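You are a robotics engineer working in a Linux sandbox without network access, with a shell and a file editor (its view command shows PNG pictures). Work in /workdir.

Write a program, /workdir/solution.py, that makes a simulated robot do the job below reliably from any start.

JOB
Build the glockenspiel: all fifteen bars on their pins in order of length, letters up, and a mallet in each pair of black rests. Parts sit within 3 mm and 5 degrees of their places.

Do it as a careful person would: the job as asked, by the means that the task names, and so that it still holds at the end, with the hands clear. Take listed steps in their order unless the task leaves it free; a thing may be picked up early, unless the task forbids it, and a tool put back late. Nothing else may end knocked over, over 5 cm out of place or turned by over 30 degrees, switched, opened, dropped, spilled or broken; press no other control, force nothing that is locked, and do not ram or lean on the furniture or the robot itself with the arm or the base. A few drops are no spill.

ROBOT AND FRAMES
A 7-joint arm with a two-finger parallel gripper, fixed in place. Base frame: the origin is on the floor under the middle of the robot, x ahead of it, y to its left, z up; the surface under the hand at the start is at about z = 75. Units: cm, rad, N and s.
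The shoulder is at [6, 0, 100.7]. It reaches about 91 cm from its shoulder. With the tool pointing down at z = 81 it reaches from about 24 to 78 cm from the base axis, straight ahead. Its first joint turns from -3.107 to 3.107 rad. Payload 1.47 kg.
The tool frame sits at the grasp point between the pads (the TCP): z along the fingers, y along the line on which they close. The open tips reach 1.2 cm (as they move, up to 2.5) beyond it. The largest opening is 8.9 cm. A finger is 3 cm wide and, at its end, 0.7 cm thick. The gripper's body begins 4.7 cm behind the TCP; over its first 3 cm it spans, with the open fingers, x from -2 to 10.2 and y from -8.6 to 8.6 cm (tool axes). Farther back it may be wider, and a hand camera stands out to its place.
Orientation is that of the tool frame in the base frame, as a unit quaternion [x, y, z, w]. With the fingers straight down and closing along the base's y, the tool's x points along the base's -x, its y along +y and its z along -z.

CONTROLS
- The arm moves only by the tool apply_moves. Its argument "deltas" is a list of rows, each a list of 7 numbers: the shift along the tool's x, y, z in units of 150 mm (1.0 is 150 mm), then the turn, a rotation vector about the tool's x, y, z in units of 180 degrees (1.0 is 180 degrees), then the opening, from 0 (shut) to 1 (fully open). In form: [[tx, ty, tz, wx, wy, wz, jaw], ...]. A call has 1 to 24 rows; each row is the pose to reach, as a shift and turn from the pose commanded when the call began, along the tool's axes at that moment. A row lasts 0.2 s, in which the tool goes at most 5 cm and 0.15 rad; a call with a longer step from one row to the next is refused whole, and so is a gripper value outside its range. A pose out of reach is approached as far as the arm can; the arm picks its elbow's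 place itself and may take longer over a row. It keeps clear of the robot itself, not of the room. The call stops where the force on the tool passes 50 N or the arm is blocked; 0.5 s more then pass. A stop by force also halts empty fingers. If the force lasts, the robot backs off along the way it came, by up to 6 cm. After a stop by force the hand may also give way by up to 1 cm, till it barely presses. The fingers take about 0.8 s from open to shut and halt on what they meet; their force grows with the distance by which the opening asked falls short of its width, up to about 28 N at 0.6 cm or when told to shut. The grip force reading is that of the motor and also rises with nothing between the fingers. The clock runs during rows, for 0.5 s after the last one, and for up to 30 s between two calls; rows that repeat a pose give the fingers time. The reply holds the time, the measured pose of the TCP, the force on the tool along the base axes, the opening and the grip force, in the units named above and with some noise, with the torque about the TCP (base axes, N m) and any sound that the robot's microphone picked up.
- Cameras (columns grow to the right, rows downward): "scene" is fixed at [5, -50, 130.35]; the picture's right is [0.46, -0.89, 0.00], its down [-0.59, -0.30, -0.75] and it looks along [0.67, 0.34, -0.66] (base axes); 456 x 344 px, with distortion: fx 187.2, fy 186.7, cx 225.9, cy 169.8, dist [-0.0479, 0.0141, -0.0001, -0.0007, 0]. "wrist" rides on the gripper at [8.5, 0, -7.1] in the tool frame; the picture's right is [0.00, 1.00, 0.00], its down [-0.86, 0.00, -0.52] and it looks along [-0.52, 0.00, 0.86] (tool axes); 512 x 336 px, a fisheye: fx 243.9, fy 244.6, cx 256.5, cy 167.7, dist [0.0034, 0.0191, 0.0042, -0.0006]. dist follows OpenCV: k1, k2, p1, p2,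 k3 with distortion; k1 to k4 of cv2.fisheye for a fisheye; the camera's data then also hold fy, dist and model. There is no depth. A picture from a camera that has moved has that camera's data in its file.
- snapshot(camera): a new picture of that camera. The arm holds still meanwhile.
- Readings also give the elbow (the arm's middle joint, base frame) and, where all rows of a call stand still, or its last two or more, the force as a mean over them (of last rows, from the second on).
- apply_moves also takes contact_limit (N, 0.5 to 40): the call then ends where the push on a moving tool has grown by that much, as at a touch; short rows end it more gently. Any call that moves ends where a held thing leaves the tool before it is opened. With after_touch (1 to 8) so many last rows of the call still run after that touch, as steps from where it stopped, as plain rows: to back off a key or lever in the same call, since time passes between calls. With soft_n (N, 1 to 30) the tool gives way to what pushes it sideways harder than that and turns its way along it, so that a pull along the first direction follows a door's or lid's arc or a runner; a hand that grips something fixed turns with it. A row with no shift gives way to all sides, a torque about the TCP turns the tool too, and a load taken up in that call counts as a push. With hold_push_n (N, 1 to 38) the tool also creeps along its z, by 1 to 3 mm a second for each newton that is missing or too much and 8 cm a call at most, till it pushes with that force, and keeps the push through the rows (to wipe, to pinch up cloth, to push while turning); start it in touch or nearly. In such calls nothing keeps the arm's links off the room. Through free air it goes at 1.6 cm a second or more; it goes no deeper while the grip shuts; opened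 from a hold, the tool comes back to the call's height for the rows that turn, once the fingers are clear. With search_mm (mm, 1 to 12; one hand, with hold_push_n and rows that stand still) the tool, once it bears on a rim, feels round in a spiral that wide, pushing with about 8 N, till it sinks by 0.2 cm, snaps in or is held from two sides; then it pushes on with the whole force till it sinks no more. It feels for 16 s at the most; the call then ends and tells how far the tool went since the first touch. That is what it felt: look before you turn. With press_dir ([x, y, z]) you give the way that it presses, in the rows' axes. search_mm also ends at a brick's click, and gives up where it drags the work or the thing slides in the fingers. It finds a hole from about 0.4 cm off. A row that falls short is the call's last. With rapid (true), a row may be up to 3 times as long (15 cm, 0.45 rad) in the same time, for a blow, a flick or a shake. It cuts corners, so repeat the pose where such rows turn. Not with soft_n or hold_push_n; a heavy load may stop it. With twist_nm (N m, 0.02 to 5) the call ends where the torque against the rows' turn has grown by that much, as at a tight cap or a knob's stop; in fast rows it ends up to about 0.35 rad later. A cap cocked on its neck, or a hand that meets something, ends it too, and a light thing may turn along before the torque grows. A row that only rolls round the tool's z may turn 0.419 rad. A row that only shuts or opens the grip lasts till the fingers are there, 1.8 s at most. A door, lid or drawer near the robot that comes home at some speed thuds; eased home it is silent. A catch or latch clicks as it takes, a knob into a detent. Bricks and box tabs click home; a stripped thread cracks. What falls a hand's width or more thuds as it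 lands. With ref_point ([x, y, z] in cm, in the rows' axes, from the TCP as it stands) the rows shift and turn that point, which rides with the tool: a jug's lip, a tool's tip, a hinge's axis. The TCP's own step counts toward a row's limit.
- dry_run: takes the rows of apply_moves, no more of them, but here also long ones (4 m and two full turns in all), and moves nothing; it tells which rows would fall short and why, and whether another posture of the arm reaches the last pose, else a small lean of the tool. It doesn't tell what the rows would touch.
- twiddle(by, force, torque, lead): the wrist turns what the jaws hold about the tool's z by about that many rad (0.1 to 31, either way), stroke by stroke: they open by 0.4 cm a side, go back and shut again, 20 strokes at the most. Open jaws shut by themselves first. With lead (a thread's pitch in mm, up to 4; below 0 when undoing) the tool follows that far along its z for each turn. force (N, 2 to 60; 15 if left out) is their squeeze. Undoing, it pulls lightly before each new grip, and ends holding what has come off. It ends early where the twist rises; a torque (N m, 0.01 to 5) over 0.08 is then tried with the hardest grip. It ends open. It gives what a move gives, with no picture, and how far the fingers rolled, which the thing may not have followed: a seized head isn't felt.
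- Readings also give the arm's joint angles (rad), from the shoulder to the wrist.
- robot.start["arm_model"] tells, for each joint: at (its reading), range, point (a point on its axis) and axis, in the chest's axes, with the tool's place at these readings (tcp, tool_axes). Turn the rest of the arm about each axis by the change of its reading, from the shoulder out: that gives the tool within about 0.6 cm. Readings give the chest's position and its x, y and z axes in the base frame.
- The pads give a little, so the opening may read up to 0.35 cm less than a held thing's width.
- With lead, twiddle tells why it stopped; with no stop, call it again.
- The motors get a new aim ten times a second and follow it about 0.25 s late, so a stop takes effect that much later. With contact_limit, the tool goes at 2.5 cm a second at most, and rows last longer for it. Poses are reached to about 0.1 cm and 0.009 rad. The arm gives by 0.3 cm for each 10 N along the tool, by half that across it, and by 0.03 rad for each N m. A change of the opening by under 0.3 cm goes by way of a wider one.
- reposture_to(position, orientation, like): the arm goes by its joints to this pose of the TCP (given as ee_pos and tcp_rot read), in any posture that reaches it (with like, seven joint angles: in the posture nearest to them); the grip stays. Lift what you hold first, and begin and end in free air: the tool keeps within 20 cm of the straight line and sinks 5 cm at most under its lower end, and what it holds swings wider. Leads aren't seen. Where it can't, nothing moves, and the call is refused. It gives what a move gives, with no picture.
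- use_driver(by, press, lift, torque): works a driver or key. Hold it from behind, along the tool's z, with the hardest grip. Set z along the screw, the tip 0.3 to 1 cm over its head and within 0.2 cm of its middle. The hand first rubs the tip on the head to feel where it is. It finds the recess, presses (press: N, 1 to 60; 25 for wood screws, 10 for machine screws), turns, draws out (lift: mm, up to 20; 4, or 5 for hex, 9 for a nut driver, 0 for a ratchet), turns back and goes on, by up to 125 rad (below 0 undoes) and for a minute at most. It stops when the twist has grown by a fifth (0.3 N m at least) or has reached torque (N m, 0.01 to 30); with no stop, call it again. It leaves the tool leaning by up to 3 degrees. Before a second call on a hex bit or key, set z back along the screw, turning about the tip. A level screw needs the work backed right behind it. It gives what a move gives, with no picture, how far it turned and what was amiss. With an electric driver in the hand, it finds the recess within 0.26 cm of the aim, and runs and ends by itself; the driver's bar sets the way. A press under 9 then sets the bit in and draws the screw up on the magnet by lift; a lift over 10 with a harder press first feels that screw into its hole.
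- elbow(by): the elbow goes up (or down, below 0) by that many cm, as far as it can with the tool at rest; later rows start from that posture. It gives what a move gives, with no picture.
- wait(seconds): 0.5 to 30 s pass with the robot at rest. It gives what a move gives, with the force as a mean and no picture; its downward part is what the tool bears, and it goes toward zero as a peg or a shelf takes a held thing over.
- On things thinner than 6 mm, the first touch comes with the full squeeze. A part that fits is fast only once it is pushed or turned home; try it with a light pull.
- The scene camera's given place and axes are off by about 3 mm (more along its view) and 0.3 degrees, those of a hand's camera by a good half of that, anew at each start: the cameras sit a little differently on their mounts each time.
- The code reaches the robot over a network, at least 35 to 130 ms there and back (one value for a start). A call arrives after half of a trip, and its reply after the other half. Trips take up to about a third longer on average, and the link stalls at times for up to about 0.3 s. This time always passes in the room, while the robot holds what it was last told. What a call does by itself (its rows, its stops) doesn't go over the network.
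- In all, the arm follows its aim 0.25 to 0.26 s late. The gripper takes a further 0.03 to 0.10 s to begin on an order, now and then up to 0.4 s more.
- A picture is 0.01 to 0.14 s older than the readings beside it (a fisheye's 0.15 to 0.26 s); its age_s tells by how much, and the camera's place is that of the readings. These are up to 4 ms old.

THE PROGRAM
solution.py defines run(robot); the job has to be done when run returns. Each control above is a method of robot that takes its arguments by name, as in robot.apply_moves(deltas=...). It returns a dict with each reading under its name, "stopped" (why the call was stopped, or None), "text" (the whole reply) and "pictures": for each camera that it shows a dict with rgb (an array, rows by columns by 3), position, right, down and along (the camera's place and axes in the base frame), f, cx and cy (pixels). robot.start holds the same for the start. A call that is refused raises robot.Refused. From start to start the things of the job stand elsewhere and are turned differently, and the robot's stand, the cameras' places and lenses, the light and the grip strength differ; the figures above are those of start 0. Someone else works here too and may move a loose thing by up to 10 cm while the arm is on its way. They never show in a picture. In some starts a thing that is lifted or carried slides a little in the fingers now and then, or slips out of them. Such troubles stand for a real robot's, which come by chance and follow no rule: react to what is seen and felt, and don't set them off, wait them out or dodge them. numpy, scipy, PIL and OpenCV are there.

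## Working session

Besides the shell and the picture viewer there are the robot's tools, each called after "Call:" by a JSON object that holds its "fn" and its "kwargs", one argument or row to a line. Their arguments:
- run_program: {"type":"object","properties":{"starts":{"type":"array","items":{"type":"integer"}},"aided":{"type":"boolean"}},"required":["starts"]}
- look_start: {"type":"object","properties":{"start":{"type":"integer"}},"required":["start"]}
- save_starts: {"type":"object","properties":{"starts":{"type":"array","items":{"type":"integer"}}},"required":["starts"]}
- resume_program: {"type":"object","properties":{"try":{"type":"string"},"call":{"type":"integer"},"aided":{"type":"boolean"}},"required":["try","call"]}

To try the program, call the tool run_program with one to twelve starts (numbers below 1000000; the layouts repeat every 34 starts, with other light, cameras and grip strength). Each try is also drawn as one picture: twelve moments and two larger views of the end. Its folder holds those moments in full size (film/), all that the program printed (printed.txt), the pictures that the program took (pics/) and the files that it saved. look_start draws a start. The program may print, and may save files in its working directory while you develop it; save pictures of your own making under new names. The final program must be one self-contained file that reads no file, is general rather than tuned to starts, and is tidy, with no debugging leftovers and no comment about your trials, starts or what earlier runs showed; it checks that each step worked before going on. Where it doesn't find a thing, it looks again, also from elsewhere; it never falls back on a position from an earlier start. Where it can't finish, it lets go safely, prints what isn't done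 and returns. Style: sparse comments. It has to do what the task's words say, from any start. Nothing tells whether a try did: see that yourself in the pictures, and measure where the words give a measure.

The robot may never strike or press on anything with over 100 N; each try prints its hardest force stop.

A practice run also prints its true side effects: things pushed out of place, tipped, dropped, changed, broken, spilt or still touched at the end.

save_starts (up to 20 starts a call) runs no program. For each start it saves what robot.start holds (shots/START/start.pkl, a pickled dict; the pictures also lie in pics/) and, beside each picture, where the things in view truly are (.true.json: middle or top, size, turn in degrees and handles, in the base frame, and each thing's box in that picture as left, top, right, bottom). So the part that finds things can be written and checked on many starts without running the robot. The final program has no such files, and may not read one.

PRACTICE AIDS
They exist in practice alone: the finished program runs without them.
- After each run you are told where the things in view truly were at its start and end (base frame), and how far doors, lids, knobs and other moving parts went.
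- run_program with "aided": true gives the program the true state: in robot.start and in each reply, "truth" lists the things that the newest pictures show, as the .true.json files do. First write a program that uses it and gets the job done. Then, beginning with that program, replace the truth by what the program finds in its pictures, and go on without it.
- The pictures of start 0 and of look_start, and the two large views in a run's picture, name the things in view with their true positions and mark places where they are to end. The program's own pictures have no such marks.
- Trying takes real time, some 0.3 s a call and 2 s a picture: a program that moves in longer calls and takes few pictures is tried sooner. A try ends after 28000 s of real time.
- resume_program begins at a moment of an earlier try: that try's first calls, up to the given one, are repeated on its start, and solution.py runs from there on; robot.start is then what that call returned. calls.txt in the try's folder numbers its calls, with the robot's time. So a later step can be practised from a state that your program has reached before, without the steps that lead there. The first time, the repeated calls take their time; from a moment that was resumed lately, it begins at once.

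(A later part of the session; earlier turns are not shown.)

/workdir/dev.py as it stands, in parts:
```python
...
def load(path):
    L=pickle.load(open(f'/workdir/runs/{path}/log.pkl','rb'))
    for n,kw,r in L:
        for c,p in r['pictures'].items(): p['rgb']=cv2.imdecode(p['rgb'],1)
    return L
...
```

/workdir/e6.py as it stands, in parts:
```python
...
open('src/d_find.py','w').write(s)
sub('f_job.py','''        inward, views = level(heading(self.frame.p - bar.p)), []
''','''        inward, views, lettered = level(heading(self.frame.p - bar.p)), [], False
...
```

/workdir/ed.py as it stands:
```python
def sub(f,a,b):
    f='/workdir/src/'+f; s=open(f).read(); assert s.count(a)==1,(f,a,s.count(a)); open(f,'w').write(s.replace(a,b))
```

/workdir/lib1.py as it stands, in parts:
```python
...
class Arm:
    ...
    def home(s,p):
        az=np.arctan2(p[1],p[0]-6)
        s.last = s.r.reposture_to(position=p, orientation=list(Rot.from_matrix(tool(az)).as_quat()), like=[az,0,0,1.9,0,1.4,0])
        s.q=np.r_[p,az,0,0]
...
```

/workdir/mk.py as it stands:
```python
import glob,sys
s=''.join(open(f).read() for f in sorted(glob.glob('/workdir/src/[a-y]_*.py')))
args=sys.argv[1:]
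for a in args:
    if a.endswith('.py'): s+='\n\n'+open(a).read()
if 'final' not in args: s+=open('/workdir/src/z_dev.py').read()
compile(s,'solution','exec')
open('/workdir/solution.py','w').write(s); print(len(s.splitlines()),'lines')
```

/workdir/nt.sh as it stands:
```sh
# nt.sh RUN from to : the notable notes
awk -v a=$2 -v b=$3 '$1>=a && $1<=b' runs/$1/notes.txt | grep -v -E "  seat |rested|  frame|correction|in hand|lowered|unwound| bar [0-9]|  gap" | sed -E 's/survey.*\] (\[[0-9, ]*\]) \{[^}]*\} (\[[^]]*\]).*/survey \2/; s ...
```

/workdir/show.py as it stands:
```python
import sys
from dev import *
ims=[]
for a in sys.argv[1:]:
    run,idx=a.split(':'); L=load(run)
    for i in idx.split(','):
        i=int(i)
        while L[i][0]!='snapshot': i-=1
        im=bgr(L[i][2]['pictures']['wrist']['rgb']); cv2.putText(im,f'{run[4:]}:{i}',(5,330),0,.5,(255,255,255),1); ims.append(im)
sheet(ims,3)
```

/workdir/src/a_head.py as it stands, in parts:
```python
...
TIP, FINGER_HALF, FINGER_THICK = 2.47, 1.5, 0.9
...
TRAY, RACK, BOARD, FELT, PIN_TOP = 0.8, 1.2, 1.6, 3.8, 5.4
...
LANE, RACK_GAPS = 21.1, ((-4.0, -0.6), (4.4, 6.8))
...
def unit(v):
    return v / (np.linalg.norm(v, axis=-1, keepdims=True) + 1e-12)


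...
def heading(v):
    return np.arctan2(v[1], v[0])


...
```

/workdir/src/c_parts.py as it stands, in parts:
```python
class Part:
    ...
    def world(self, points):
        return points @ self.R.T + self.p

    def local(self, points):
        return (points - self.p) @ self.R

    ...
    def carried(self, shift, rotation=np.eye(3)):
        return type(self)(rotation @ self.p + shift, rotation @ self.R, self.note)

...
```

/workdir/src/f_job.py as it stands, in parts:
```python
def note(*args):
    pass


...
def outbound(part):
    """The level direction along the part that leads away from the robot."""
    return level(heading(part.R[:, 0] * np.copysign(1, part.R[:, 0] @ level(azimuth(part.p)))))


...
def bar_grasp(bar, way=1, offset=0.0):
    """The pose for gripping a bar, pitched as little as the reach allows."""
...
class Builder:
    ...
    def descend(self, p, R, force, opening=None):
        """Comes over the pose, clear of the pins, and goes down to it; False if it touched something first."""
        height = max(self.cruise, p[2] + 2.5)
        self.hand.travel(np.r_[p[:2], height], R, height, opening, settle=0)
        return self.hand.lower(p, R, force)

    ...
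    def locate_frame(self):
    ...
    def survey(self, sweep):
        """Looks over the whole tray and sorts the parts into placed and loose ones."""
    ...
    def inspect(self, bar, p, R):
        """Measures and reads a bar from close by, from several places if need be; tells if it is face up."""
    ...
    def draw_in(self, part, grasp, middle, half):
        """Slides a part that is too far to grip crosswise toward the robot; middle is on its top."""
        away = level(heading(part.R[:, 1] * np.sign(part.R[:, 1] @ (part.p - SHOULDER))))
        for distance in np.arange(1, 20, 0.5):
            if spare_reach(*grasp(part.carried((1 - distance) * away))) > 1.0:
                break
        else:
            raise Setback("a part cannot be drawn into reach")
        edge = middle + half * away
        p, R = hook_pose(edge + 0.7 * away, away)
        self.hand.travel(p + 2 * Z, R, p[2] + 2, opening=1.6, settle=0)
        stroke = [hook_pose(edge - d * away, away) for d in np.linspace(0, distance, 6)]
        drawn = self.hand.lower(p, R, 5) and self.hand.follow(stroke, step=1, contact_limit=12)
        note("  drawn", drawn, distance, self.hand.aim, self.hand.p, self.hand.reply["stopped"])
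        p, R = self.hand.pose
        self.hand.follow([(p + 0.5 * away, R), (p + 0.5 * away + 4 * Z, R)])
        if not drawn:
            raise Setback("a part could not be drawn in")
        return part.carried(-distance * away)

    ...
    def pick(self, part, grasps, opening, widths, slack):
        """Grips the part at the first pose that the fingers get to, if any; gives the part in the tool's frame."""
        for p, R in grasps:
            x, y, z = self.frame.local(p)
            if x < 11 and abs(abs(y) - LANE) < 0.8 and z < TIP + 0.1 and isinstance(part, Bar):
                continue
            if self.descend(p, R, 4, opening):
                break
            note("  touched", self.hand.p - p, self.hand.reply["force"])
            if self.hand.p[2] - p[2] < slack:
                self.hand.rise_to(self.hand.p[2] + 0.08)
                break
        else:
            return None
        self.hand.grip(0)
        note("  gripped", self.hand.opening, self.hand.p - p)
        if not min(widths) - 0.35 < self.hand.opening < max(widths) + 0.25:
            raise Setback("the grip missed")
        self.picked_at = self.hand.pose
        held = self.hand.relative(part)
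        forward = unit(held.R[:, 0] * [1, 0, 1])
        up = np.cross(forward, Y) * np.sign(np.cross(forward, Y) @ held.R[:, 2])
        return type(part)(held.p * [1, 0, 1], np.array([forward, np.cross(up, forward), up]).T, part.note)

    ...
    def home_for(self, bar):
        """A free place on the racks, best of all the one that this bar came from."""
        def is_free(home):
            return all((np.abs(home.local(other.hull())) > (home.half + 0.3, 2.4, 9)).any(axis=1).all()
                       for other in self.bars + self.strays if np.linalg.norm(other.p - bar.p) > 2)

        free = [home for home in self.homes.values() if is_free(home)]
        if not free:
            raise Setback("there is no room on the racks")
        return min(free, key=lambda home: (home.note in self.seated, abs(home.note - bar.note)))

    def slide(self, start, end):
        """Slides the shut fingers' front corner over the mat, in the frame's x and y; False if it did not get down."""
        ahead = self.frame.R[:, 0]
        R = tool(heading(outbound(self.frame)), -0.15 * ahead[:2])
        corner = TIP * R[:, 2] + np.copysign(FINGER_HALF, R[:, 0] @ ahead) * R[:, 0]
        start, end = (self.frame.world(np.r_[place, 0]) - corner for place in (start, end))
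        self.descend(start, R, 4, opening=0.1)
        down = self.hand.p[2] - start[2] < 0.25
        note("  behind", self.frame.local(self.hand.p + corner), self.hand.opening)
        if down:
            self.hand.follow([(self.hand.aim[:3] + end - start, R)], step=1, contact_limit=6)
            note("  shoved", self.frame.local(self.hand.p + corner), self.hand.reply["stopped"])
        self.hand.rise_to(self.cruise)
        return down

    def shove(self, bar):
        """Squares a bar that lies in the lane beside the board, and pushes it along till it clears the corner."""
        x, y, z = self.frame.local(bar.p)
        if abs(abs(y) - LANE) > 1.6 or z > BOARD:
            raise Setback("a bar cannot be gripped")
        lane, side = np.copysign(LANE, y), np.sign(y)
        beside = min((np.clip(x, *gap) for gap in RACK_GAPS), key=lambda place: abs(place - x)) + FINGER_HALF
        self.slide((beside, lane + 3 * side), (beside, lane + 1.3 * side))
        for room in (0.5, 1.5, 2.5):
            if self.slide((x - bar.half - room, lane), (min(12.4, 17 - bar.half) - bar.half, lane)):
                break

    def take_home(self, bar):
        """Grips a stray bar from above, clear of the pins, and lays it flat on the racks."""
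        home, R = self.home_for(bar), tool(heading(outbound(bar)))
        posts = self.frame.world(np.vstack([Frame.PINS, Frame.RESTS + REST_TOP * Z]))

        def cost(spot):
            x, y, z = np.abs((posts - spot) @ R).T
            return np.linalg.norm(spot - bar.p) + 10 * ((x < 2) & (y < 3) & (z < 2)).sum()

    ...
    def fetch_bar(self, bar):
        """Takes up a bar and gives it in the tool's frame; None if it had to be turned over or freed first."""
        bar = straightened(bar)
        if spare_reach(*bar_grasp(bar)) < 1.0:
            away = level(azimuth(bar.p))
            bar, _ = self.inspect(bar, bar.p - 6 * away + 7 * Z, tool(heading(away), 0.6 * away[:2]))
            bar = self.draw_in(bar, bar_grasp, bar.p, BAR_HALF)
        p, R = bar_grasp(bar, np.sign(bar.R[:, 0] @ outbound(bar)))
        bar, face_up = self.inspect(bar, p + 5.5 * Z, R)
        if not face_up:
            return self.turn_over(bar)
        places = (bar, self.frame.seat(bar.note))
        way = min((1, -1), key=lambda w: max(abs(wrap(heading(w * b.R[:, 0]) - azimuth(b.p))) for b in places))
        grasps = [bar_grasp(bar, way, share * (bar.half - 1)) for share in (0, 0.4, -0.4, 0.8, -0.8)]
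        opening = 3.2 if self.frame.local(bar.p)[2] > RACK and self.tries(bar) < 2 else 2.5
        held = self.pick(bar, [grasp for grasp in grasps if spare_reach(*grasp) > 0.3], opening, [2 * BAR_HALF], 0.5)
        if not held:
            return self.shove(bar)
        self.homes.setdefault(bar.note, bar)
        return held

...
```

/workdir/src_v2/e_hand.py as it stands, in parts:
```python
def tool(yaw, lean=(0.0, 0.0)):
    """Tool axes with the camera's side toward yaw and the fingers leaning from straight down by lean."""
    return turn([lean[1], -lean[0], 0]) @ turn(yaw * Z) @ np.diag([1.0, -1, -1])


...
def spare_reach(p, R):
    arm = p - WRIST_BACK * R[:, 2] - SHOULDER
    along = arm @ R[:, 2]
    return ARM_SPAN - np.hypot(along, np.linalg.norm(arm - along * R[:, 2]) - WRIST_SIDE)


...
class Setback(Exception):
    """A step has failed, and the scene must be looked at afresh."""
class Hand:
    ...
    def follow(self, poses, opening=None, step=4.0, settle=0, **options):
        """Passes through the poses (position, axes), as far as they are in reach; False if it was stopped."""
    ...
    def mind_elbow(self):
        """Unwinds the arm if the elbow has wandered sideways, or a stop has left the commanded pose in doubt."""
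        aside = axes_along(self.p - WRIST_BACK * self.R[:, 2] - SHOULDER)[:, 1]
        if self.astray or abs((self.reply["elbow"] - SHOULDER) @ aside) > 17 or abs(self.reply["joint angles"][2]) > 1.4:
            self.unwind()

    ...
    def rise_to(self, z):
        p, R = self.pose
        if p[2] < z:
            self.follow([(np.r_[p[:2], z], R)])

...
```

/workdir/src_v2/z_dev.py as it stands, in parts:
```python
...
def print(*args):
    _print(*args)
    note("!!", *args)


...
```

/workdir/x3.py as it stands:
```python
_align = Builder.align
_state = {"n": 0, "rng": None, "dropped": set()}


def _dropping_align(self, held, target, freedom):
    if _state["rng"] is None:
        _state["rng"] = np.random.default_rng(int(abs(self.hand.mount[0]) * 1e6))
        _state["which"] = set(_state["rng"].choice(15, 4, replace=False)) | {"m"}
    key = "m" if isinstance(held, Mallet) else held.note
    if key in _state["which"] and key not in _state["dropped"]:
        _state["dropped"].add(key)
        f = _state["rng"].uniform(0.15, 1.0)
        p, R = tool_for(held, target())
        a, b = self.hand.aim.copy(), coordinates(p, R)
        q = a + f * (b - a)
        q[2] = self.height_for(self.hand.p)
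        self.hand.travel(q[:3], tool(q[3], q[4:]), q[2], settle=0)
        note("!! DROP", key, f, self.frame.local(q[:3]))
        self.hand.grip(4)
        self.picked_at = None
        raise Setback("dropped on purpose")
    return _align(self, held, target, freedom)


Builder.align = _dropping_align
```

```bash
cd /workdir; for s in 1 2; do ./nt.sh 023_start$s 0 2000 60 | grep -E "DROP|behind|shoved|!!|laid|lifted" | grep -v "look again\|on purpose" | awk '{printf "%s | ", $0} /DROP/{print ""}' | sed 's/stopped in row [0-9]*: the for[a-z ]*/STOP/g' | cut -c1-1500; echo; done
```

```text
 37 !! DROP 0.00 -2 -22.40 [ -2.1 -22.33 4.41] | 
 63 lifted True [0.8, -0.3, -0.3] |  65 laid [ 0.14 -0.08 1.42] 0.48 |  104 !! DROP 3.00 1 21.60 [ 1.04 21.59 4.27] | 
 126 behind [ 0.96 24.14 -0.03] 0.19 |  127 shoved [ 0.92 22.38 -0.01] None |  130 behind [-6.64 21.15 0.03] 0.19 |  131 shoved [-6.24 21.16 -0.03] STOP|  154 behind [ 0.85 24.13 0.01] 0.31 |  155 shoved [ 1.02 22.42 -0.01] None |  158 behind [-6.24 21.19 0.09] 0.34 |  159 shoved [-4.71 21.18 -0.01] STOP|  182 behind [ 5.82 24.12 -0.01] 0.29 |  183 shoved [ 5.88 22.42 0.08] None |  186 behind [-4.77 21.04 -0. ] 0.29 |  187 shoved [-3.46 21.01 -0.05] STOP|  210 behind [ 5.87 24.16 -0.03] 0.16 |  211 shoved [ 5.87 22.43 0.1 ] None |  214 behind [-3.25 21. -0. ] 0.16 |  215 shoved [-0.54 20.93 0.21] STOP|  260 !! DROP 14.00 -2 -21.00 [ -1.95 -21.2 5.43] | 
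 284 behind [ -0.32 -24.2 -0.04] 0.16 |  285 shoved [ -0.48 -22.44 -0.04] None |  288 behind [ -6.36 -21.13 0.09] 0.16 |  289 shoved [ -1.52 -21.03 -0.02] STOP|  312 behind [ 5.89 -24.1 -0.04] 0.19 |  313 shoved [ 5.91 -22.4 0.02] None |  316 behind [ -1.57 -21.01 0.48] 0.19 |  319 behind [ -2.61 -21.08 0.05] 0.18 |  320 shoved [ -0.85 -21.05 -0.04] STOP|  343 behind [ 5.89 -24.11 0.03] 0.17 |  344 shoved [ 5.91 -22.37 -0.05] None |  347 behind [ -0.63 -21.13 0.06] 0.17 |  348 shoved [ 1.59 -21.05 0.07] STOP|  371 behind [ 7.57 -24.12 -0.01] 0.32 |  372 shoved [ 7.52 -22.42 -0. ] None |  375 behind [ 1.6 -21.11 0.49] 0.33 |  378 behind [ 0.55 -21.13 0.47] 0.33 |  381 behind [ -0.53 -21.07 0.5 ] 0.33 |  404 behind [ 7.47 -24.17 0.1 ] 0.28 |  405 shoved [ 7.49 -22.44 0.11] None |  408 behind [ 1.52 -21.09 -0.02] 0.22 |  409 shoved [ 1.75 -21.06 -0.03] STOP|  431 behind [ 7.59 -24.17 0.03] 0.28 |  432 shoved [ 7.54 -22.55 -0.02] None |  435 behind [ 1.59 -21.25 -0.02] 0.26 |  436 shoved [ 2.72 -21.16 -0.04] STOP|  458 behind [ 8.32 -24.07 -0.04] 0.25 |  459 shoved [ 8.22 -22.42 0.03] None |  462 behind [ 2.94 -21.08 0.07] 0.20 |  463 shoved [ 3.41 -21.08 -0.02] STOP|  486 behind [ 8.29 -24.13 0.06] 0.12 |  487 shoved [ 8.21 -22.45 -0.04] None |  490 behind [ 3.21 -21.02 0.48] 0.11 |  493 behind [ 2.22 -21.1 0.03] 0.11 |  494 shoved [ 6.33 -21.05 0.16] STOP|  538 !! DROP 11.00 -1 20.90 [-1.06 20.86 4.3 ] | 
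 560 behind [ 0.46 24.08 -0.03] 0.19 |  561 shoved [ 0.58 22.55 0.02] None |  564 behind [-6.15 21.21 0.03] 0.19 |  565 shoved [-5.97 21.26 0.03] STOP|  588 behind [ 0.45 24.03 -0.03] 0.18 |  589 shoved [ 0.52 22.33 -0.02] None |  592 behind [-6.04 21.1 -0.02] 0.12 |  593 shoved [-6.09 21.09 -0.02] STOP|  615 behind [ 0.55 24.22 0.09] 0.17 |  616 shoved [ 0.49 22.37 -0.03] None |  619 behind [-6.25 21.18 -0.04] 0.17 |  620 shoved [-5.23 21.11 -0. ] STOP|  776 behind [ 0.94 24.2 -0. ] 0.18 |  777 shoved [ 0.87 22.51 -0.03] None |  780 behind [-5.16 21.16 -0.03] 0.16 |  781 shoved [-0.03 21.11 0.08] STOP|  803 behind [ 6.63 24.09 -0.03] 0.12 |  804 shoved [ 6.75 22.55 -0.03] None |  807 behind [ 0. 21.07 -0.02] 0.17 |  808 shoved [ 0.47 21.14 -0. ] STOP|  840 behind [ 7.05 24.12 0.2 ] 0.33 |  841 shoved [ 7.14 22.39 0.1 ] None |  844 behind [ 0.39 21.06 0.04] 0.33 |  845 shoved [ 2.53 21.16 0.15] STOP|  866 behind [ 8.36 24.16 -0.04] 0.23 |  867 shoved [ 8.34 22.42 -0.03] None |  870 behind [ 1.96 21.08 -0.02] 0.23 |  871 shoved [ 3.34 21.1 -0.02] STOP|  901 !! Setback: a bar is not down on its pins |  924 lifted True [0.0, -0.6, 0.4] |  926 laid [ 0.03 -0.02 -0.02] 2.00 |  998 !! The glockenspiel is built. | 

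 37 !! DROP 3.00 1 21.60 [ 0.99 21.63 4.29] | 
 59 behind [ 0.89 24.13 -0. ] 0.26 |  60 shoved [ 0.91 22.41 0.02] None |  63 behind [-6.36 21.11 0.01] 0.25 |  64 shoved [-4.97 21.17 0.07] STOP|  96 lifted True [0.3, 0.2, -1.6] |  98 laid [ 0.07 0. -0.08] 1.97 |  121 behind [ 5.95 24.16 1.12] 0.21 |  124 behind [-4.85 21.12 -0.01] 0.19 |  125 shoved [ 1.23 21.01 0.01] STOP|  164 !! DROP 0.00 -2 -22.40 [ -1.95 -22.39 4.22] | 
 184 !! Setback: a bar is not where it was |  204 !! Setback: a bar is not where it was |  225 lifted True [-0.3, -0.1, -0.2] |  227 laid [-0.02 -0.01 0.98] 0.48 |  266 !! DROP 14.00 -2 -21.00 [ -1.94 -21.01 5.51] | 
 290 behind [ -0.38 -24.12 -0.01] 0.24 |  291 shoved [ -0.43 -22.39 -0. ] None |  294 behind [ -6.41 -21.08 0.01] 0.24 |  295 shoved [ -6.26 -21.11 0.02] STOP|  318 behind [ -0.33 -24.14 0.01] 0.24 |  319 shoved [ -0.37 -22.39 -0.01] None |  322 behind [ -6.35 -21.05 0.01] 0.24 |  323 shoved [ -6.17 -21.12 0.01] STOP|  353 !! Setback: a bar cannot be gripped |  540 behind [ -0.19 -24.11 0.05] 0.24 |  541 shoved [ -0.21 -22.37 0.03] None |  544 behind [ -6.31 -21.04 0.51] 0.23 |  547 behind [ -7.28 -21.06 -0. ] 0.23 |  548 shoved [ -6.98 -21.11 0.01] STOP|  570 behind [ -0.19 -24.12 0.08] 0.19 |  571 shoved [ -0.24 -22.34 0.04] None |  574 behind [ -6.21 -21.08 0.02] 0.19 |  575 shoved [ -6.07 -21.1 0.01] STOP|  598 behind [ -0.12 -24.09 0.02] 0.25 |  599 shoved [ -0.13 -23.82 0.01] STOP|  602 behind [ -6.07 -21.08 -0.01] 0.25 |  603 shoved [ -4.18 -21.14 0.01] STOP|  626 behind [ 0.9 -24.1 0.01] 0.15 |  627 shoved [ 0.85 -22.55 -0.01] STOP|  630 behind [ -4.07 -21.08 -0. ] 0.15 |  631 shoved [ -3.26 -21.07 0.01] STOP|  654 behind [ 0.95 -24.07 -0.02] 0.19 |  655 shoved [ 0.85 -22.36 0.01] None |  658 behind [ -3.16 -21.08 0.07] 0.24 |  659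 shoved [ 2.29 -21.13 0.04] STOP|  682 behind [ 8.31 -24.06 0.02] 0.21 |  683 shoved [ 8.32 -22.37 0.04] None |  686 behind [ 2.42 -21.06 -0. ] 0.21 |  687 shoved [ 4.06 -21.15 0.02] STOP|  710 behind [ 8.35 -24.1 0.08] 0.33 |  711 shoved [ 8.34 -22.42 0.04] None |  714 behind [ 3.95 -21.1 0.03] 0.33 |  715 shoved [ 6.13 -21.16 0.02] STOP|  
```

```bash
cd /workdir; python - <<'E'
from ed import sub
f='f_job.py'
sub(f,"-0.15 * ahead[:2])","-0.05 * ahead[:2])")
sub(f,"step=1, contact_limit=6)\n            note(\"  shoved\"","step=1, contact_limit=12)\n            note(\"  shoved\"")
E
python mk.py x5.py
```

```text
1423 lines
```

Call:
{"fn": "run_program", "kwargs": {
  "starts": [2]
}}

```text
start 2: the program ran to its end; ended at 1302 s after 826 calls; force stops 1, the hardest at 50 N; side effects: none; picture: runs/024_start2/film.png
truly, at the start (base frame, cm): glockenspiel frame middle [35.8, 33.0, 78.5], turned -90.0 degrees; chime bar middle [34.1, 8.0, 77.2], turned -93.0 degrees; chime bar middle [34.1, 68.2, 77.2], turned -88.0 degrees; chime bar middle [34.1, -7.3, 77.2], turned -90.0 degrees; chime bar middle [34.1, 58.0, 77.2], turned -92.0 degrees; chime bar middle [34.1, 2.9, 77.2], turned -87.0 degrees; chime bar middle [34.1, 73.3, 77.2], turned -89.0 degrees; chime bar middle [34.1, -2.2, 77.2], turned -91.0 degrees; chime bar middle [34.1, 63.1, 77.2], turned -93.0 degrees; chime bar middle [48.6, -2.2, 77.2], turned -88.0 degrees; chime bar middle [48.6, 73.3, 77.2], turned -90.0 degrees; chime bar middle [48.6, 2.9, 77.2], turned -92.0 degrees; chime bar middle [48.6, 58.0, 77.2], turned -87.0 degrees; chime bar middle [48.6, -7.3, 77.2], turned -89.0 degrees; chime bar middle [48.6, 68.2, 77.2], turned -91.0 degrees; chime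 bar middle [48.6, 8.0, 77.2], turned -93.0 degrees
truly, at the end (base frame, cm): glockenspiel frame middle [35.8, 33.0, 78.5], turned -90.0 degrees; chime bar middle [36.3, 50.1, 79.8], turned -90.0 degrees; chime bar middle [36.4, 47.6, 79.8], turned -90.0 degrees; chime bar middle [36.3, 45.2, 79.8], turned -90.0 degrees; chime bar middle [36.3, 42.8, 79.8], turned -90.0 degrees; chime bar middle [36.4, 40.3, 79.8], turned -90.0 degrees; chime bar middle [36.4, 37.9, 79.8], turned -90.0 degrees; chime bar middle [36.4, 35.4, 79.8], turned -90.0 degrees; chime bar middle [36.4, 32.9, 79.8], turned -90.0 degrees; chime bar middle [36.4, 30.6, 79.8], turned -89.0 degrees; chime bar middle [36.4, 28.0, 79.8], turned -90.0 degrees; chime bar middle [36.4, 25.6, 79.8], turned -90.0 degrees; chime bar middle [36.4, 23.2, 79.8], turned -90.0 degrees; chime bar middle [36.4, 20.7, 79.8], turned -90.0 degrees; chime bar middle [36.3, 18.2, 79.8], turned -90.0 degrees; chime bar middle [36.3, 15.9, 79.8], turned -90.0 degrees
Setback: dropped on purpose
Setback: a bar is not where it was
Setback: a bar is not where it was
Setback: dropped on purpose
Setback: look again
Setback: dropped on purpose
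Setback: look again
Setback: dropped on purpose
Setback: look again
Setback: look again
Setback: look again
Setback: look again
Setback: look again
Setback: dropped on purpose
The glockenspiel is built.
```

```bash
cd /workdir; for s in 2; do ./nt.sh 024_start$s 0 2000 60 | grep -E "DROP|behind|shoved|!!|laid|lifted" | grep -v "look again\|on purpose" | awk '{printf "%s | ", $0} /DROP/{print ""}' | sed 's/stopped in row [0-9]*: the for[a-z ]*/STOP/g' | cut -c1-700; echo; done
```

```text
 37 !! DROP 0.00 -2 -22.40 [ -2.02 -22.4 4.39] | 
 59 !! Setback: a bar is not where it was |  77 !! Setback: a bar is not where it was |  99 lifted True [-0.7, -0.5, -0.6] |  101 laid [-0.02 0. 0.49] 0.49 |  140 !! DROP 3.00 1 21.60 [ 1. 21.64 4.24] | 
 162 behind [ 0.91 24.05 -0.01] 0.27 |  163 shoved [ 0.87 22.37 0.01] None |  166 behind [-6.5 21.08 0.01] 0.27 |  167 shoved [ 3.08 21.15 -0.02] None |  202 !! DROP 11.00 -1 20.90 [-1.07 20.89 4.23] | 
 226 behind [ 0.56 24.11 -0.02] 0.11 |  227 shoved [ 0.47 22.44 -0.01] None |  230 behind [-6.05 21.09 0. ] 0.11 |  231 shoved [ 7.68 21.08 0.01] None |  268 !! DROP 14.00 -2 -21.00 [ -1.93 -21.02 5.55] | 
 292 behind [ -0.44 -24.13 -0.01] 0.11 |  293 shoved [ -0.47 -22.38 0.01] None |  296 behind [ -6.47 -21.08 0.02] 0.11 |  297 shoved [ -5.65 -21.19 0. ] STOP|  320 behind [ 0.5 -24.1 -0.01] 0.24 |  321 shoved [ 0.48 -22.38 0.01] None |  324 behind [ -5.44 -21.15 0. ] 0.23 |  325 shoved [ -4.67 -21.19 0.01] STOP|  358 lifted True [-0.3, 0.7, -0.8] |  360 laid [ 0.08 -0.09 0.01] 2.00 |  392 behind [ 0.87 -24.08 -0.02] 0.13 |  393 shoved [ 0.81 -22.34 -0.02] None |  396 behind [ -4.92 -21.07 0.05] 0.13 |  397 shoved [ -4.7 -21.02 0. ] STOP|  419 behind [ 0.95 -24.11 0.02] 0.21 |  420 shoved [ 0.85 -22.42 -0.01] None |  423 behind [ -4.68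 -21.1 -0.02] 0.16 |  424 shoved [ -3.74 -21.14 -0.01] STO
 746 behind [ -0.93 -24.08 0.04] 0.11 |  747 shoved [ -0.98 -22.37 0.05] None |  750 behind [ -9.63 -21.09 0.03] 0.11 |  751 shoved [ 3.6 -21.09 0.09] None |  826 !! The glockenspiel is built. | 
```

```bash
cd /workdir; python - <<'E'
import pickle,numpy as np
log=pickle.load(open('runs/024_start2/log.pkl','rb'))
for i,(n,k,r) in enumerate(log):
    if r.get('stopped') and '50 N' in r['stopped']: print(i,n,r['ee_pos'],r['stopped'][:60],log[i-1][2].get('ee_pos'),k.get('contact_limit'))
E
./nt.sh 024_start2 325 362 120 | grep -v read; ./nt.sh 024_start2 424 520 100 | grep -E "behind|shoved|!!|laid|lifted|gripped|strays"; python show.py 024_start2:290,318,390
```

```text
452 apply_moves [32.01, 11.86, 78.35] stopped in row 2: the force on the tool passed its limit at  [31.2, 11.83, 78.33] 12
 325 shoved [ -4.67 -21.19 0.01] stopped in row 2: the force on the tool changed by as much as was asked; the commanded 
 326 !! Setback: look again
 344 strays [(([-2.23, 40.3 , 1.6 ]), 13.0, ([0., 0., 1.])), (([-2.35, 40.85, 1.15]), 11.924786581370984, ([-0.21, 0.01,
 344 survey [ 8.04 4.02 9.86 5.84 0.98 13.02 7.98 1.84 11.91 8.9 ]
 347 touched [-2.43 -6.45 0.85] [0.3, -0.5, 1.1]
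 349 touched [-2.73 -6.87 0.85] [-0.8, 0.0, 1.7]
 351 touched [-2.22 -6.1 0.84] [0.3, -0.8, 0.3]
 353 touched [-2.92 -7.27 0.85] [0.4, -0.9, 0.1]
 355 touched [-1.97 -5.72 0.37] [0.1, 0.8, 0.9]
 357 gripped 2.00 [-2. -5.69 0.42]
 358 lifted True [-0.3, 0.7, -0.8]
 360 laid [ 0.08 -0.09 0.01] 2.00
 424 shoved [ -3.74 -21.14 -0.01] stopped in row 2: the force on the tool changed by as much as was 
 425 !! Setback: look again
 447 behind [ 0.91 -24.1 0.02] 0.17
 448 shoved [ 0.89 -22.44 -0.02] None
 451 behind [ -3.78 -21.16 -0.01] 0.17
 452 shoved [ -2.97 -21.13 0.01] stopped in row 2: the force on the tool passed its limit at 50 N (t
 453 !! Setback: look again
 475 behind [ 0.95 -24.08 0.01] 0.22
 476 shoved [ 0.99 -22.42 0.02] None
 479 behind [ -3.36 -21.14 0. ] 0.22
 480 shoved [ -2.47 -21.09 -0.02] stopped in row 2: the force on the tool changed by as much as was 
 481 !! Setback: look again
 499 strays [(([ 2.2 , -20.58, 0.98]), 8.4, ([-0.03, -0. , 1. ])), (([ 2.1 , -20.52, 0.63]), 8.03066
 512 behind [ 5.86 -24.15 0.8 ] 0.14
 515 behind [ -2.46 -21.12 0.04] 0.14
 516 shoved [ -1.67 -21.17 0. ] stopped in row 2: the force on the tool changed by as much as was as
```

View /workdir/v/o.png

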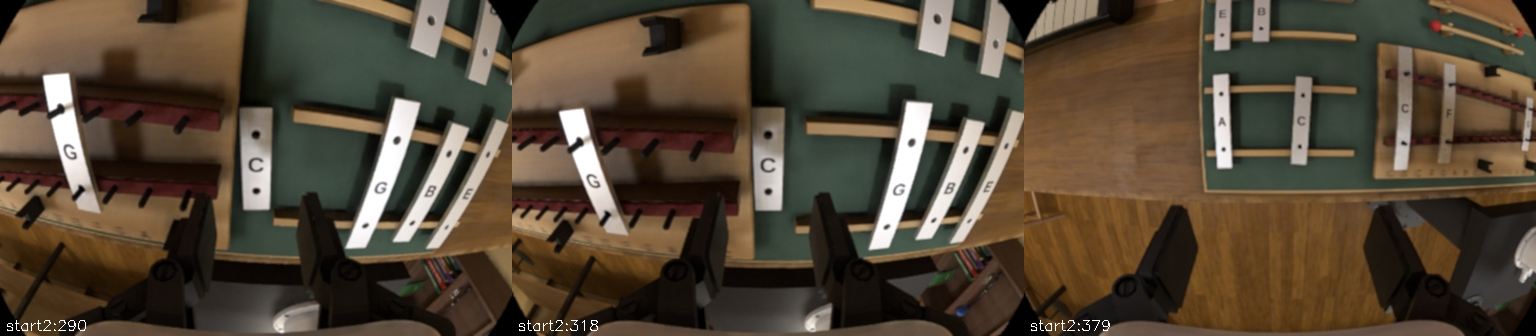

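```bash
cd /workdir; python - <<'E'
from ed import sub
f='f_job.py'
sub(f,"""            if x < 11 and abs(abs(y) - LANE) < 0.8 and z < TIP + 0.1 and isinstance(part, Bar):
                continue
""","""            in_lane = isinstance(part, Bar) and x < 11 and abs(abs(y) - LANE) < 0.8 and z < TIP + 0.1
            if in_lane or spare_reach(p, R) < 0.3:
                continue
""")
sub(f,"self.pick(bar, [grasp for grasp in grasps if spare_reach(*grasp) > 0.3], opening,","self.pick(bar, grasps, opening,")
sub(f,"free = [home for home in self.homes.values() if is_free(home)]","free = [home for home in self.homes.values() if is_free(home) and spare_reach(home.p + TIP * Z, tool(0)) > 0.5]")
E
cat > x6.py <<'E'
def run(robot):
    b = Builder(robot)
    b.locate_frame()
    b.survey(0)
    bar = min(b.bars + b.strays, key=lambda q: abs(b.frame.local(q.p)[1] + 21))
    h = b.hand

    def measure(bar):
        p, R = bar_grasp(bar, np.sign(bar.R[:, 0] @ outbound(bar)))
        return b.inspect(bar, p + 5.5 * Z, R)[0]

    bar = measure(bar)
    for pitch, z0, z1 in ((0, 0, 0), (0.05, 0.15, 0.15), (0.1, 0.3, 0.3), (0, 0, 0.25), (-0.05, 0, 0.25), (0, 0.15, 0.15), (-0.05, 0, 0)):
        x, y, _ = b.frame.local(bar.p)
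        ahead = b.frame.R[:, 0]
        R = tool(heading(outbound(b.frame)), pitch * ahead[:2])
        corner = TIP * R[:, 2] + np.copysign(FINGER_HALF, R[:, 0] @ ahead) * R[:, 0]
        start = b.frame.world(np.array([x - bar.half - 0.4, -LANE, z0])) - corner
        h.mind_elbow()
        b.descend(start, R, 4, opening=0.1)
        a = b.frame.local(h.p + corner)
        h.follow([(h.aim[:3] + 2.9 * ahead + (z1 - z0) * Z, R)], step=0.4, contact_limit=10)
        print(pitch, z0, z1, a, b.frame.local(h.p + corner), bool(h.reply["stopped"]), h.reply["force"])
        moved = (h.p - start) @ ahead - 0.4
        h.rise_to(b.cruise)
        bar = measure(bar.carried(max(moved, 0) * ahead))
        print("   ", b.frame.local(bar.p) - (x, y, 0))
E
python mk.py x6.py
```

```text
1400 lines
```

Call:
{"fn": "resume_program", "kwargs": {
  "try": "024_start2",
  "call": 294
}}

```text
start 2: the program ran to its end; ended at 599 s after 93 calls; force stops 0; side effects: none; picture: runs/025_start2/film.png
truly, at the start (base frame, cm): glockenspiel frame middle [35.8, 33.0, 78.5], turned -90.0 degrees; chime bar middle [34.1, 8.0, 77.2], turned -93.0 degrees; chime bar middle [34.1, 68.2, 77.2], turned -88.0 degrees; chime bar middle [34.1, -7.3, 77.2], turned -90.0 degrees; chime bar middle [34.1, 58.0, 77.2], turned -92.0 degrees; chime bar middle [34.1, 2.9, 77.2], turned -87.0 degrees; chime bar middle [34.1, 73.3, 77.2], turned -89.0 degrees; chime bar middle [34.1, -2.2, 77.2], turned -91.0 degrees; chime bar middle [34.1, 63.1, 77.2], turned -93.0 degrees; chime bar middle [48.6, -2.2, 77.2], turned -88.0 degrees; chime bar middle [48.6, 73.3, 77.2], turned -90.0 degrees; chime bar middle [48.6, 2.9, 77.2], turned -92.0 degrees; chime bar middle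 [48.6, 58.0, 77.2], turned -87.0 degrees; chime bar middle [48.6, -7.3, 77.2], turned -89.0 degrees; chime bar middle [48.6, 68.2, 77.2], turned -91.0 degrees; chime bar middle [48.6, 8.0, 77.2], turned -93.0 degrees
truly, at the end (base frame, cm): glockenspiel frame middle [35.8, 33.0, 78.5], turned -90.0 degrees; chime bar middle [36.3, 50.1, 79.8], turned -90.0 degrees; chime bar middle [34.1, 68.2, 77.2], turned -88.0 degrees; chime bar middle [34.1, -7.3, 77.2], turned -90.0 degrees; chime bar middle [36.3, 42.8, 79.8], turned -90.0 degrees; chime bar middle [34.1, 2.9, 77.2], turned -87.0 degrees; chime bar middle [34.1, 73.3, 77.2], turned -89.0 degrees; chime bar middle [34.1, -2.2, 77.2], turned -91.0 degrees; chime bar middle [34.1, 63.1, 77.2], turned -93.0 degrees; chime bar middle [48.6, -2.2, 77.2], turned -88.0 degrees; chime bar middle [48.6, 73.3, 77.2], turned -90.0 degrees; chime bar middle [48.6, 2.9, 77.2], turned -92.0 degrees; chime bar middle [36.4, 23.2, 79.8], turned -90.0 degrees; chime bar middle [48.6, -7.3, 77.2], turned -89.0 degrees; chime bar middle [48.6, 68.2, 77.2], turned -91.0 degrees; chime bar middle [48.9, 12.5, 76.0], turned -90.0 degrees
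0 0 0 [ -6.22 -21.05   0.06] [ -4.35 -21.12   0.07] True [0.2, -0.2, -0.3]
    [ 1.95 -0.02  0.57]
0.05 0.15 0.15 [ -4.44 -21.04   0.23] [ -2.56 -21.08   0.2 ] True [0.3, 0.3, -0.2]
    [1.92 0.02 0.6 ]
0.1 0.3 0.3 [ -2.47 -21.13   0.34] [ -1.92 -21.1    0.37] True [0.4, 0.0, 0.8]
    [0.54 0.04 0.55]
0 0 0.25 [ -1.95 -21.13   0.03] [  0.94 -21.14   0.28] False [1.0, 0.8, -0.6]
    [ 2.56 -0.01  0.55]
-0.05 0 0.25 [  0.61 -21.12   0.05] [  3.49 -21.12   0.3 ] False [-0.4, 0.6, -0.5]
    [ 2.54 -0.01  0.6 ]
0 0.15 0.15 [  3.19 -21.07   0.2 ] [  6.   -21.02   0.17] False [-0.1, 0.8, 0.0]
    [ 2.69 -0.01  0.63]
-0.05 0 0 [  5.84 -21.1    0.05] [  8.11 -21.13   0.06] True [1.0, -0.5, -0.6]
    [2.36 0.09 0.65]
```

```bash
cd /workdir; python - <<'E'
from ed import sub
f='f_job.py'
s=open('src/'+f).read()
a=s.index("    def slide(self, start, end):"); b=s.index("    def take_home(self, bar):")
s=s[:a]+'''    def slide(self, start, end):
        """Slides the shut fingers over the mat, in the frame's x and y; False if they did not get down."""
        start, end = (self.frame.world(np.r_[place, TIP]) for place in (start, end))
        R = tool(heading(outbound(self.frame)))
        self.descend(start, R, 4, opening=0.1)
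        down = self.hand.p[2] - start[2] < 0.2
        note("  behind", self.frame.local(self.hand.p), self.hand.opening)
        if down:
            # Short rising strokes do not wedge a bar against the mat.
            marks = self.hand.aim[:3] + np.linspace(0, end - start, int(np.linalg.norm(end - start) / 3) + 2)
            strokes = [(p, R) for a, b in zip(marks, marks[1:]) for p in (a - 0.3 * unit(b - a), b + 0.25 * Z)]
            self.hand.follow(strokes, step=0.4, contact_limit=10)
            note("  shoved", self.frame.local(self.hand.p), self.hand.reply["stopped"])
        self.hand.rise_to(self.cruise)
        return down

    def shove(self, bar):
        """Squares a bar that lies in the lane beside the board, and pushes it along till it clears the corner."""
        x, y, z = self.frame.local(bar.p)
        if abs(abs(y) - LANE) > 1.6 or z > BOARD:
            raise Setback("a bar cannot be gripped")
        lane, side, behind = np.copysign(LANE, y), np.sign(y), bar.half + FINGER_HALF
        beside = min((np.clip(x, *gap) for gap in RACK_GAPS), key=lambda place: abs(place - x))
        self.slide((beside, lane + 3 * side), (beside, lane + 1.3 * side))
        for room in (0.5, 1.5, 2.5):
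            if self.slide((x - behind - room, lane), (min(12.4, 17 - bar.half) - behind, lane)):
                break

'''+s[b:]
open('src/'+f,'w').write(s)
E
python mk.py x5.py
```

```text
1425 lines
```

Call:
{"fn": "run_program", "kwargs": {
  "starts": [2]
}}

```text
start 2: the program ran to its end; ended at 1063 s after 661 calls; force stops 1, the hardest at 50 N; side effects: none; picture: runs/026_start2/film.png
truly, at the start (base frame, cm): glockenspiel frame middle [35.8, 33.0, 78.5], turned -90.0 degrees; chime bar middle [34.1, 8.0, 77.2], turned -93.0 degrees; chime bar middle [34.1, 68.2, 77.2], turned -88.0 degrees; chime bar middle [34.1, -7.3, 77.2], turned -90.0 degrees; chime bar middle [34.1, 58.0, 77.2], turned -92.0 degrees; chime bar middle [34.1, 2.9, 77.2], turned -87.0 degrees; chime bar middle [34.1, 73.3, 77.2], turned -89.0 degrees; chime bar middle [34.1, -2.2, 77.2], turned -91.0 degrees; chime bar middle [34.1, 63.1, 77.2], turned -93.0 degrees; chime bar middle [48.6, -2.2, 77.2], turned -88.0 degrees; chime bar middle [48.6, 73.3, 77.2], turned -90.0 degrees; chime bar middle [48.6, 2.9, 77.2], turned -92.0 degrees; chime bar middle [48.6, 58.0, 77.2], turned -87.0 degrees; chime bar middle [48.6, -7.3, 77.2], turned -89.0 degrees; chime bar middle [48.6, 68.2, 77.2], turned -91.0 degrees; chime bar middle [48.6, 8.0, 77.2], turned -93.0 degrees
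truly, at the end (base frame, cm): glockenspiel frame middle [35.8, 33.0, 78.5], turned -90.0 degrees; chime bar middle [36.3, 50.1, 79.8], turned -90.0 degrees; chime bar middle [36.3, 47.7, 79.8], turned -89.0 degrees; chime bar middle [36.3, 45.2, 79.8], turned -90.0 degrees; chime bar middle [36.2, 42.8, 79.8], turned -90.0 degrees; chime bar middle [36.4, 40.3, 79.8], turned -89.0 degrees; chime bar middle [36.4, 37.9, 79.8], turned -90.0 degrees; chime bar middle [36.3, 35.4, 79.8], turned -91.0 degrees; chime bar middle [36.3, 33.0, 79.8], turned -90.0 degrees; chime bar middle [36.3, 30.5, 79.8], turned -90.0 degrees; chime bar middle [36.3, 28.1, 79.8], turned -90.0 degrees; chime bar middle [36.3, 25.7, 79.8], turned -91.0 degrees; chime bar middle [36.3, 23.1, 79.8], turned -90.0 degrees; chime bar middle [36.3, 20.8, 79.8], turned -90.0 degrees; chime bar middle [36.3, 18.2, 79.8], turned -90.0 degrees; chime bar middle [36.4, 15.8, 79.8], turned -90.0 degrees
Setback: dropped on purpose
Setback: look again
Setback: dropped on purpose
Setback: dropped on purpose
Setback: look again
Setback: dropped on purpose
Setback: look again
Setback: dropped on purpose
Setback: look again
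Setback: look again
Setback: look again
The glockenspiel is built.
```

```bash
cd /workdir; for s in 2; do ./nt.sh 026_start$s 0 2000 60 | grep -E "DROP|behind|shoved|!!|laid|lifted" | grep -v "look again\|on purpose" | awk '{printf "%s | ", $0} /DROP/{print ""}' | sed 's/stopped in row [0-9]*: the for[a-z ]*/STOP/g' | cut -c1-500; echo; done; python mk.py x3.py
```

```text
 37 !! DROP 3.00 1 21.60 [ 0.91 21.59 4.25] | 
 59 behind [-0.6 24.12 2.52] 0.23 |  60 shoved [-0.59 22.53 2.9 ] None |  63 behind [-7.89 21.07 2.5 ] 0.23 |  65 shoved [ 1.72 21.04 2.77] None |  100 !! DROP 0.00 -2 -22.40 [ -1.97 -22.38 4.36] | 
 126 lifted True [-0.1, 0.0, -1.0] |  128 laid [-0.03 0.05 1.27] 0.50 |  167 !! DROP 14.00 -2 -21.00 [ -1.95 -20.94 5.56] | 
 191 behind [ -1.97 -24.06 2.5 ] 0.25 |  192 shoved [ -1.95 -22.4 2.8 ] None |  195 behind [ -7.99 -21.06 2.5 ] 0.25 |  196 shoved [ -8.03 -21.04 2.49] STOP|  218 behind [ -2.01 -24.04 2.51] 0.16 |  219 shoved [ -1.94 -22.35 2.8 ] None |  222 behind [ -8.14 -21.12 2.52] 0.16 |  225 shoved [ 6.69 -21.14 2.76] None |  258 !! DROP 11.00 -1 20.90 [-1.06 20.92 4.42] | 
 280 behind [-0.88 24.08 2.48] 0.23 |  281 shoved [-0.91 22.47 2.95] None |  284 behind [-7.5 21.05 2.49] 0.24 |  287 shoved [ 6.32 21.06 2.71] None |  322 !! DROP 4.00 -2.30 -20.80 [ -2.3 -20.85 5.53] | 
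 346 behind [ -2.35 -24.11 2.5 ] 0.13 |  347 shoved [ -2.41 -22.39 2.8 ] None |  350 behind [-10.92 -21.1 2.49] 0.15 |  351 shoved [-10.93 -21.12 2.49] STOP|  374 behind [ -2.34 -24.1 2.49] 0.23 |  375 shoved [ -2.32 -22.44 2.75] None |  378 behind [-10.83 -21.11 2.48] 0.15 |  379 shoved [-10.7 -21.09 2.55] STOP|  549 behind [ -2.31 -24.11 2.48] 0.15 |  550 shoved [ -2.38 -22.39 2.68] None |  553 behind [-10.96 -21.14 2.5 ] 0.16 |  554 shoved [ -6.32 -21.13 2.74] STOP|  576 behind [ 4.39 -24.13 

1399 lines
```

```bash
cd /workdir; python - <<'E'
from ed import sub
f='f_job.py'
sub(f,"np.r_[place, TIP])","np.r_[place, TIP + 0.05])")
sub(f,"for a, b in zip(marks, marks[1:]) for p in (a - 0.3 * unit(b - a), b + 0.25 * Z)]","for mark in marks[1:] for p in (mark + 0.2 * Z, mark - 0.3 * unit(end - start))]")
import pickle
log=pickle.load(open('runs/026_start2/log.pkl','rb'))
for i,(n,k,r) in enumerate(log):
    if r.get('stopped') and '50 N' in r['stopped']: print(i,n,r['ee_pos'],r['stopped'][:60],log[i-1][2].get('ee_pos'),k.get('contact_limit'))
E
python mk.py x3.py
```

```text
121 apply_moves [34.24, 11.33, 81.34] stopped in row 3: the force on the tool passed its limit at  [34.23, 11.28, 85.53] 4
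1399 lines
```

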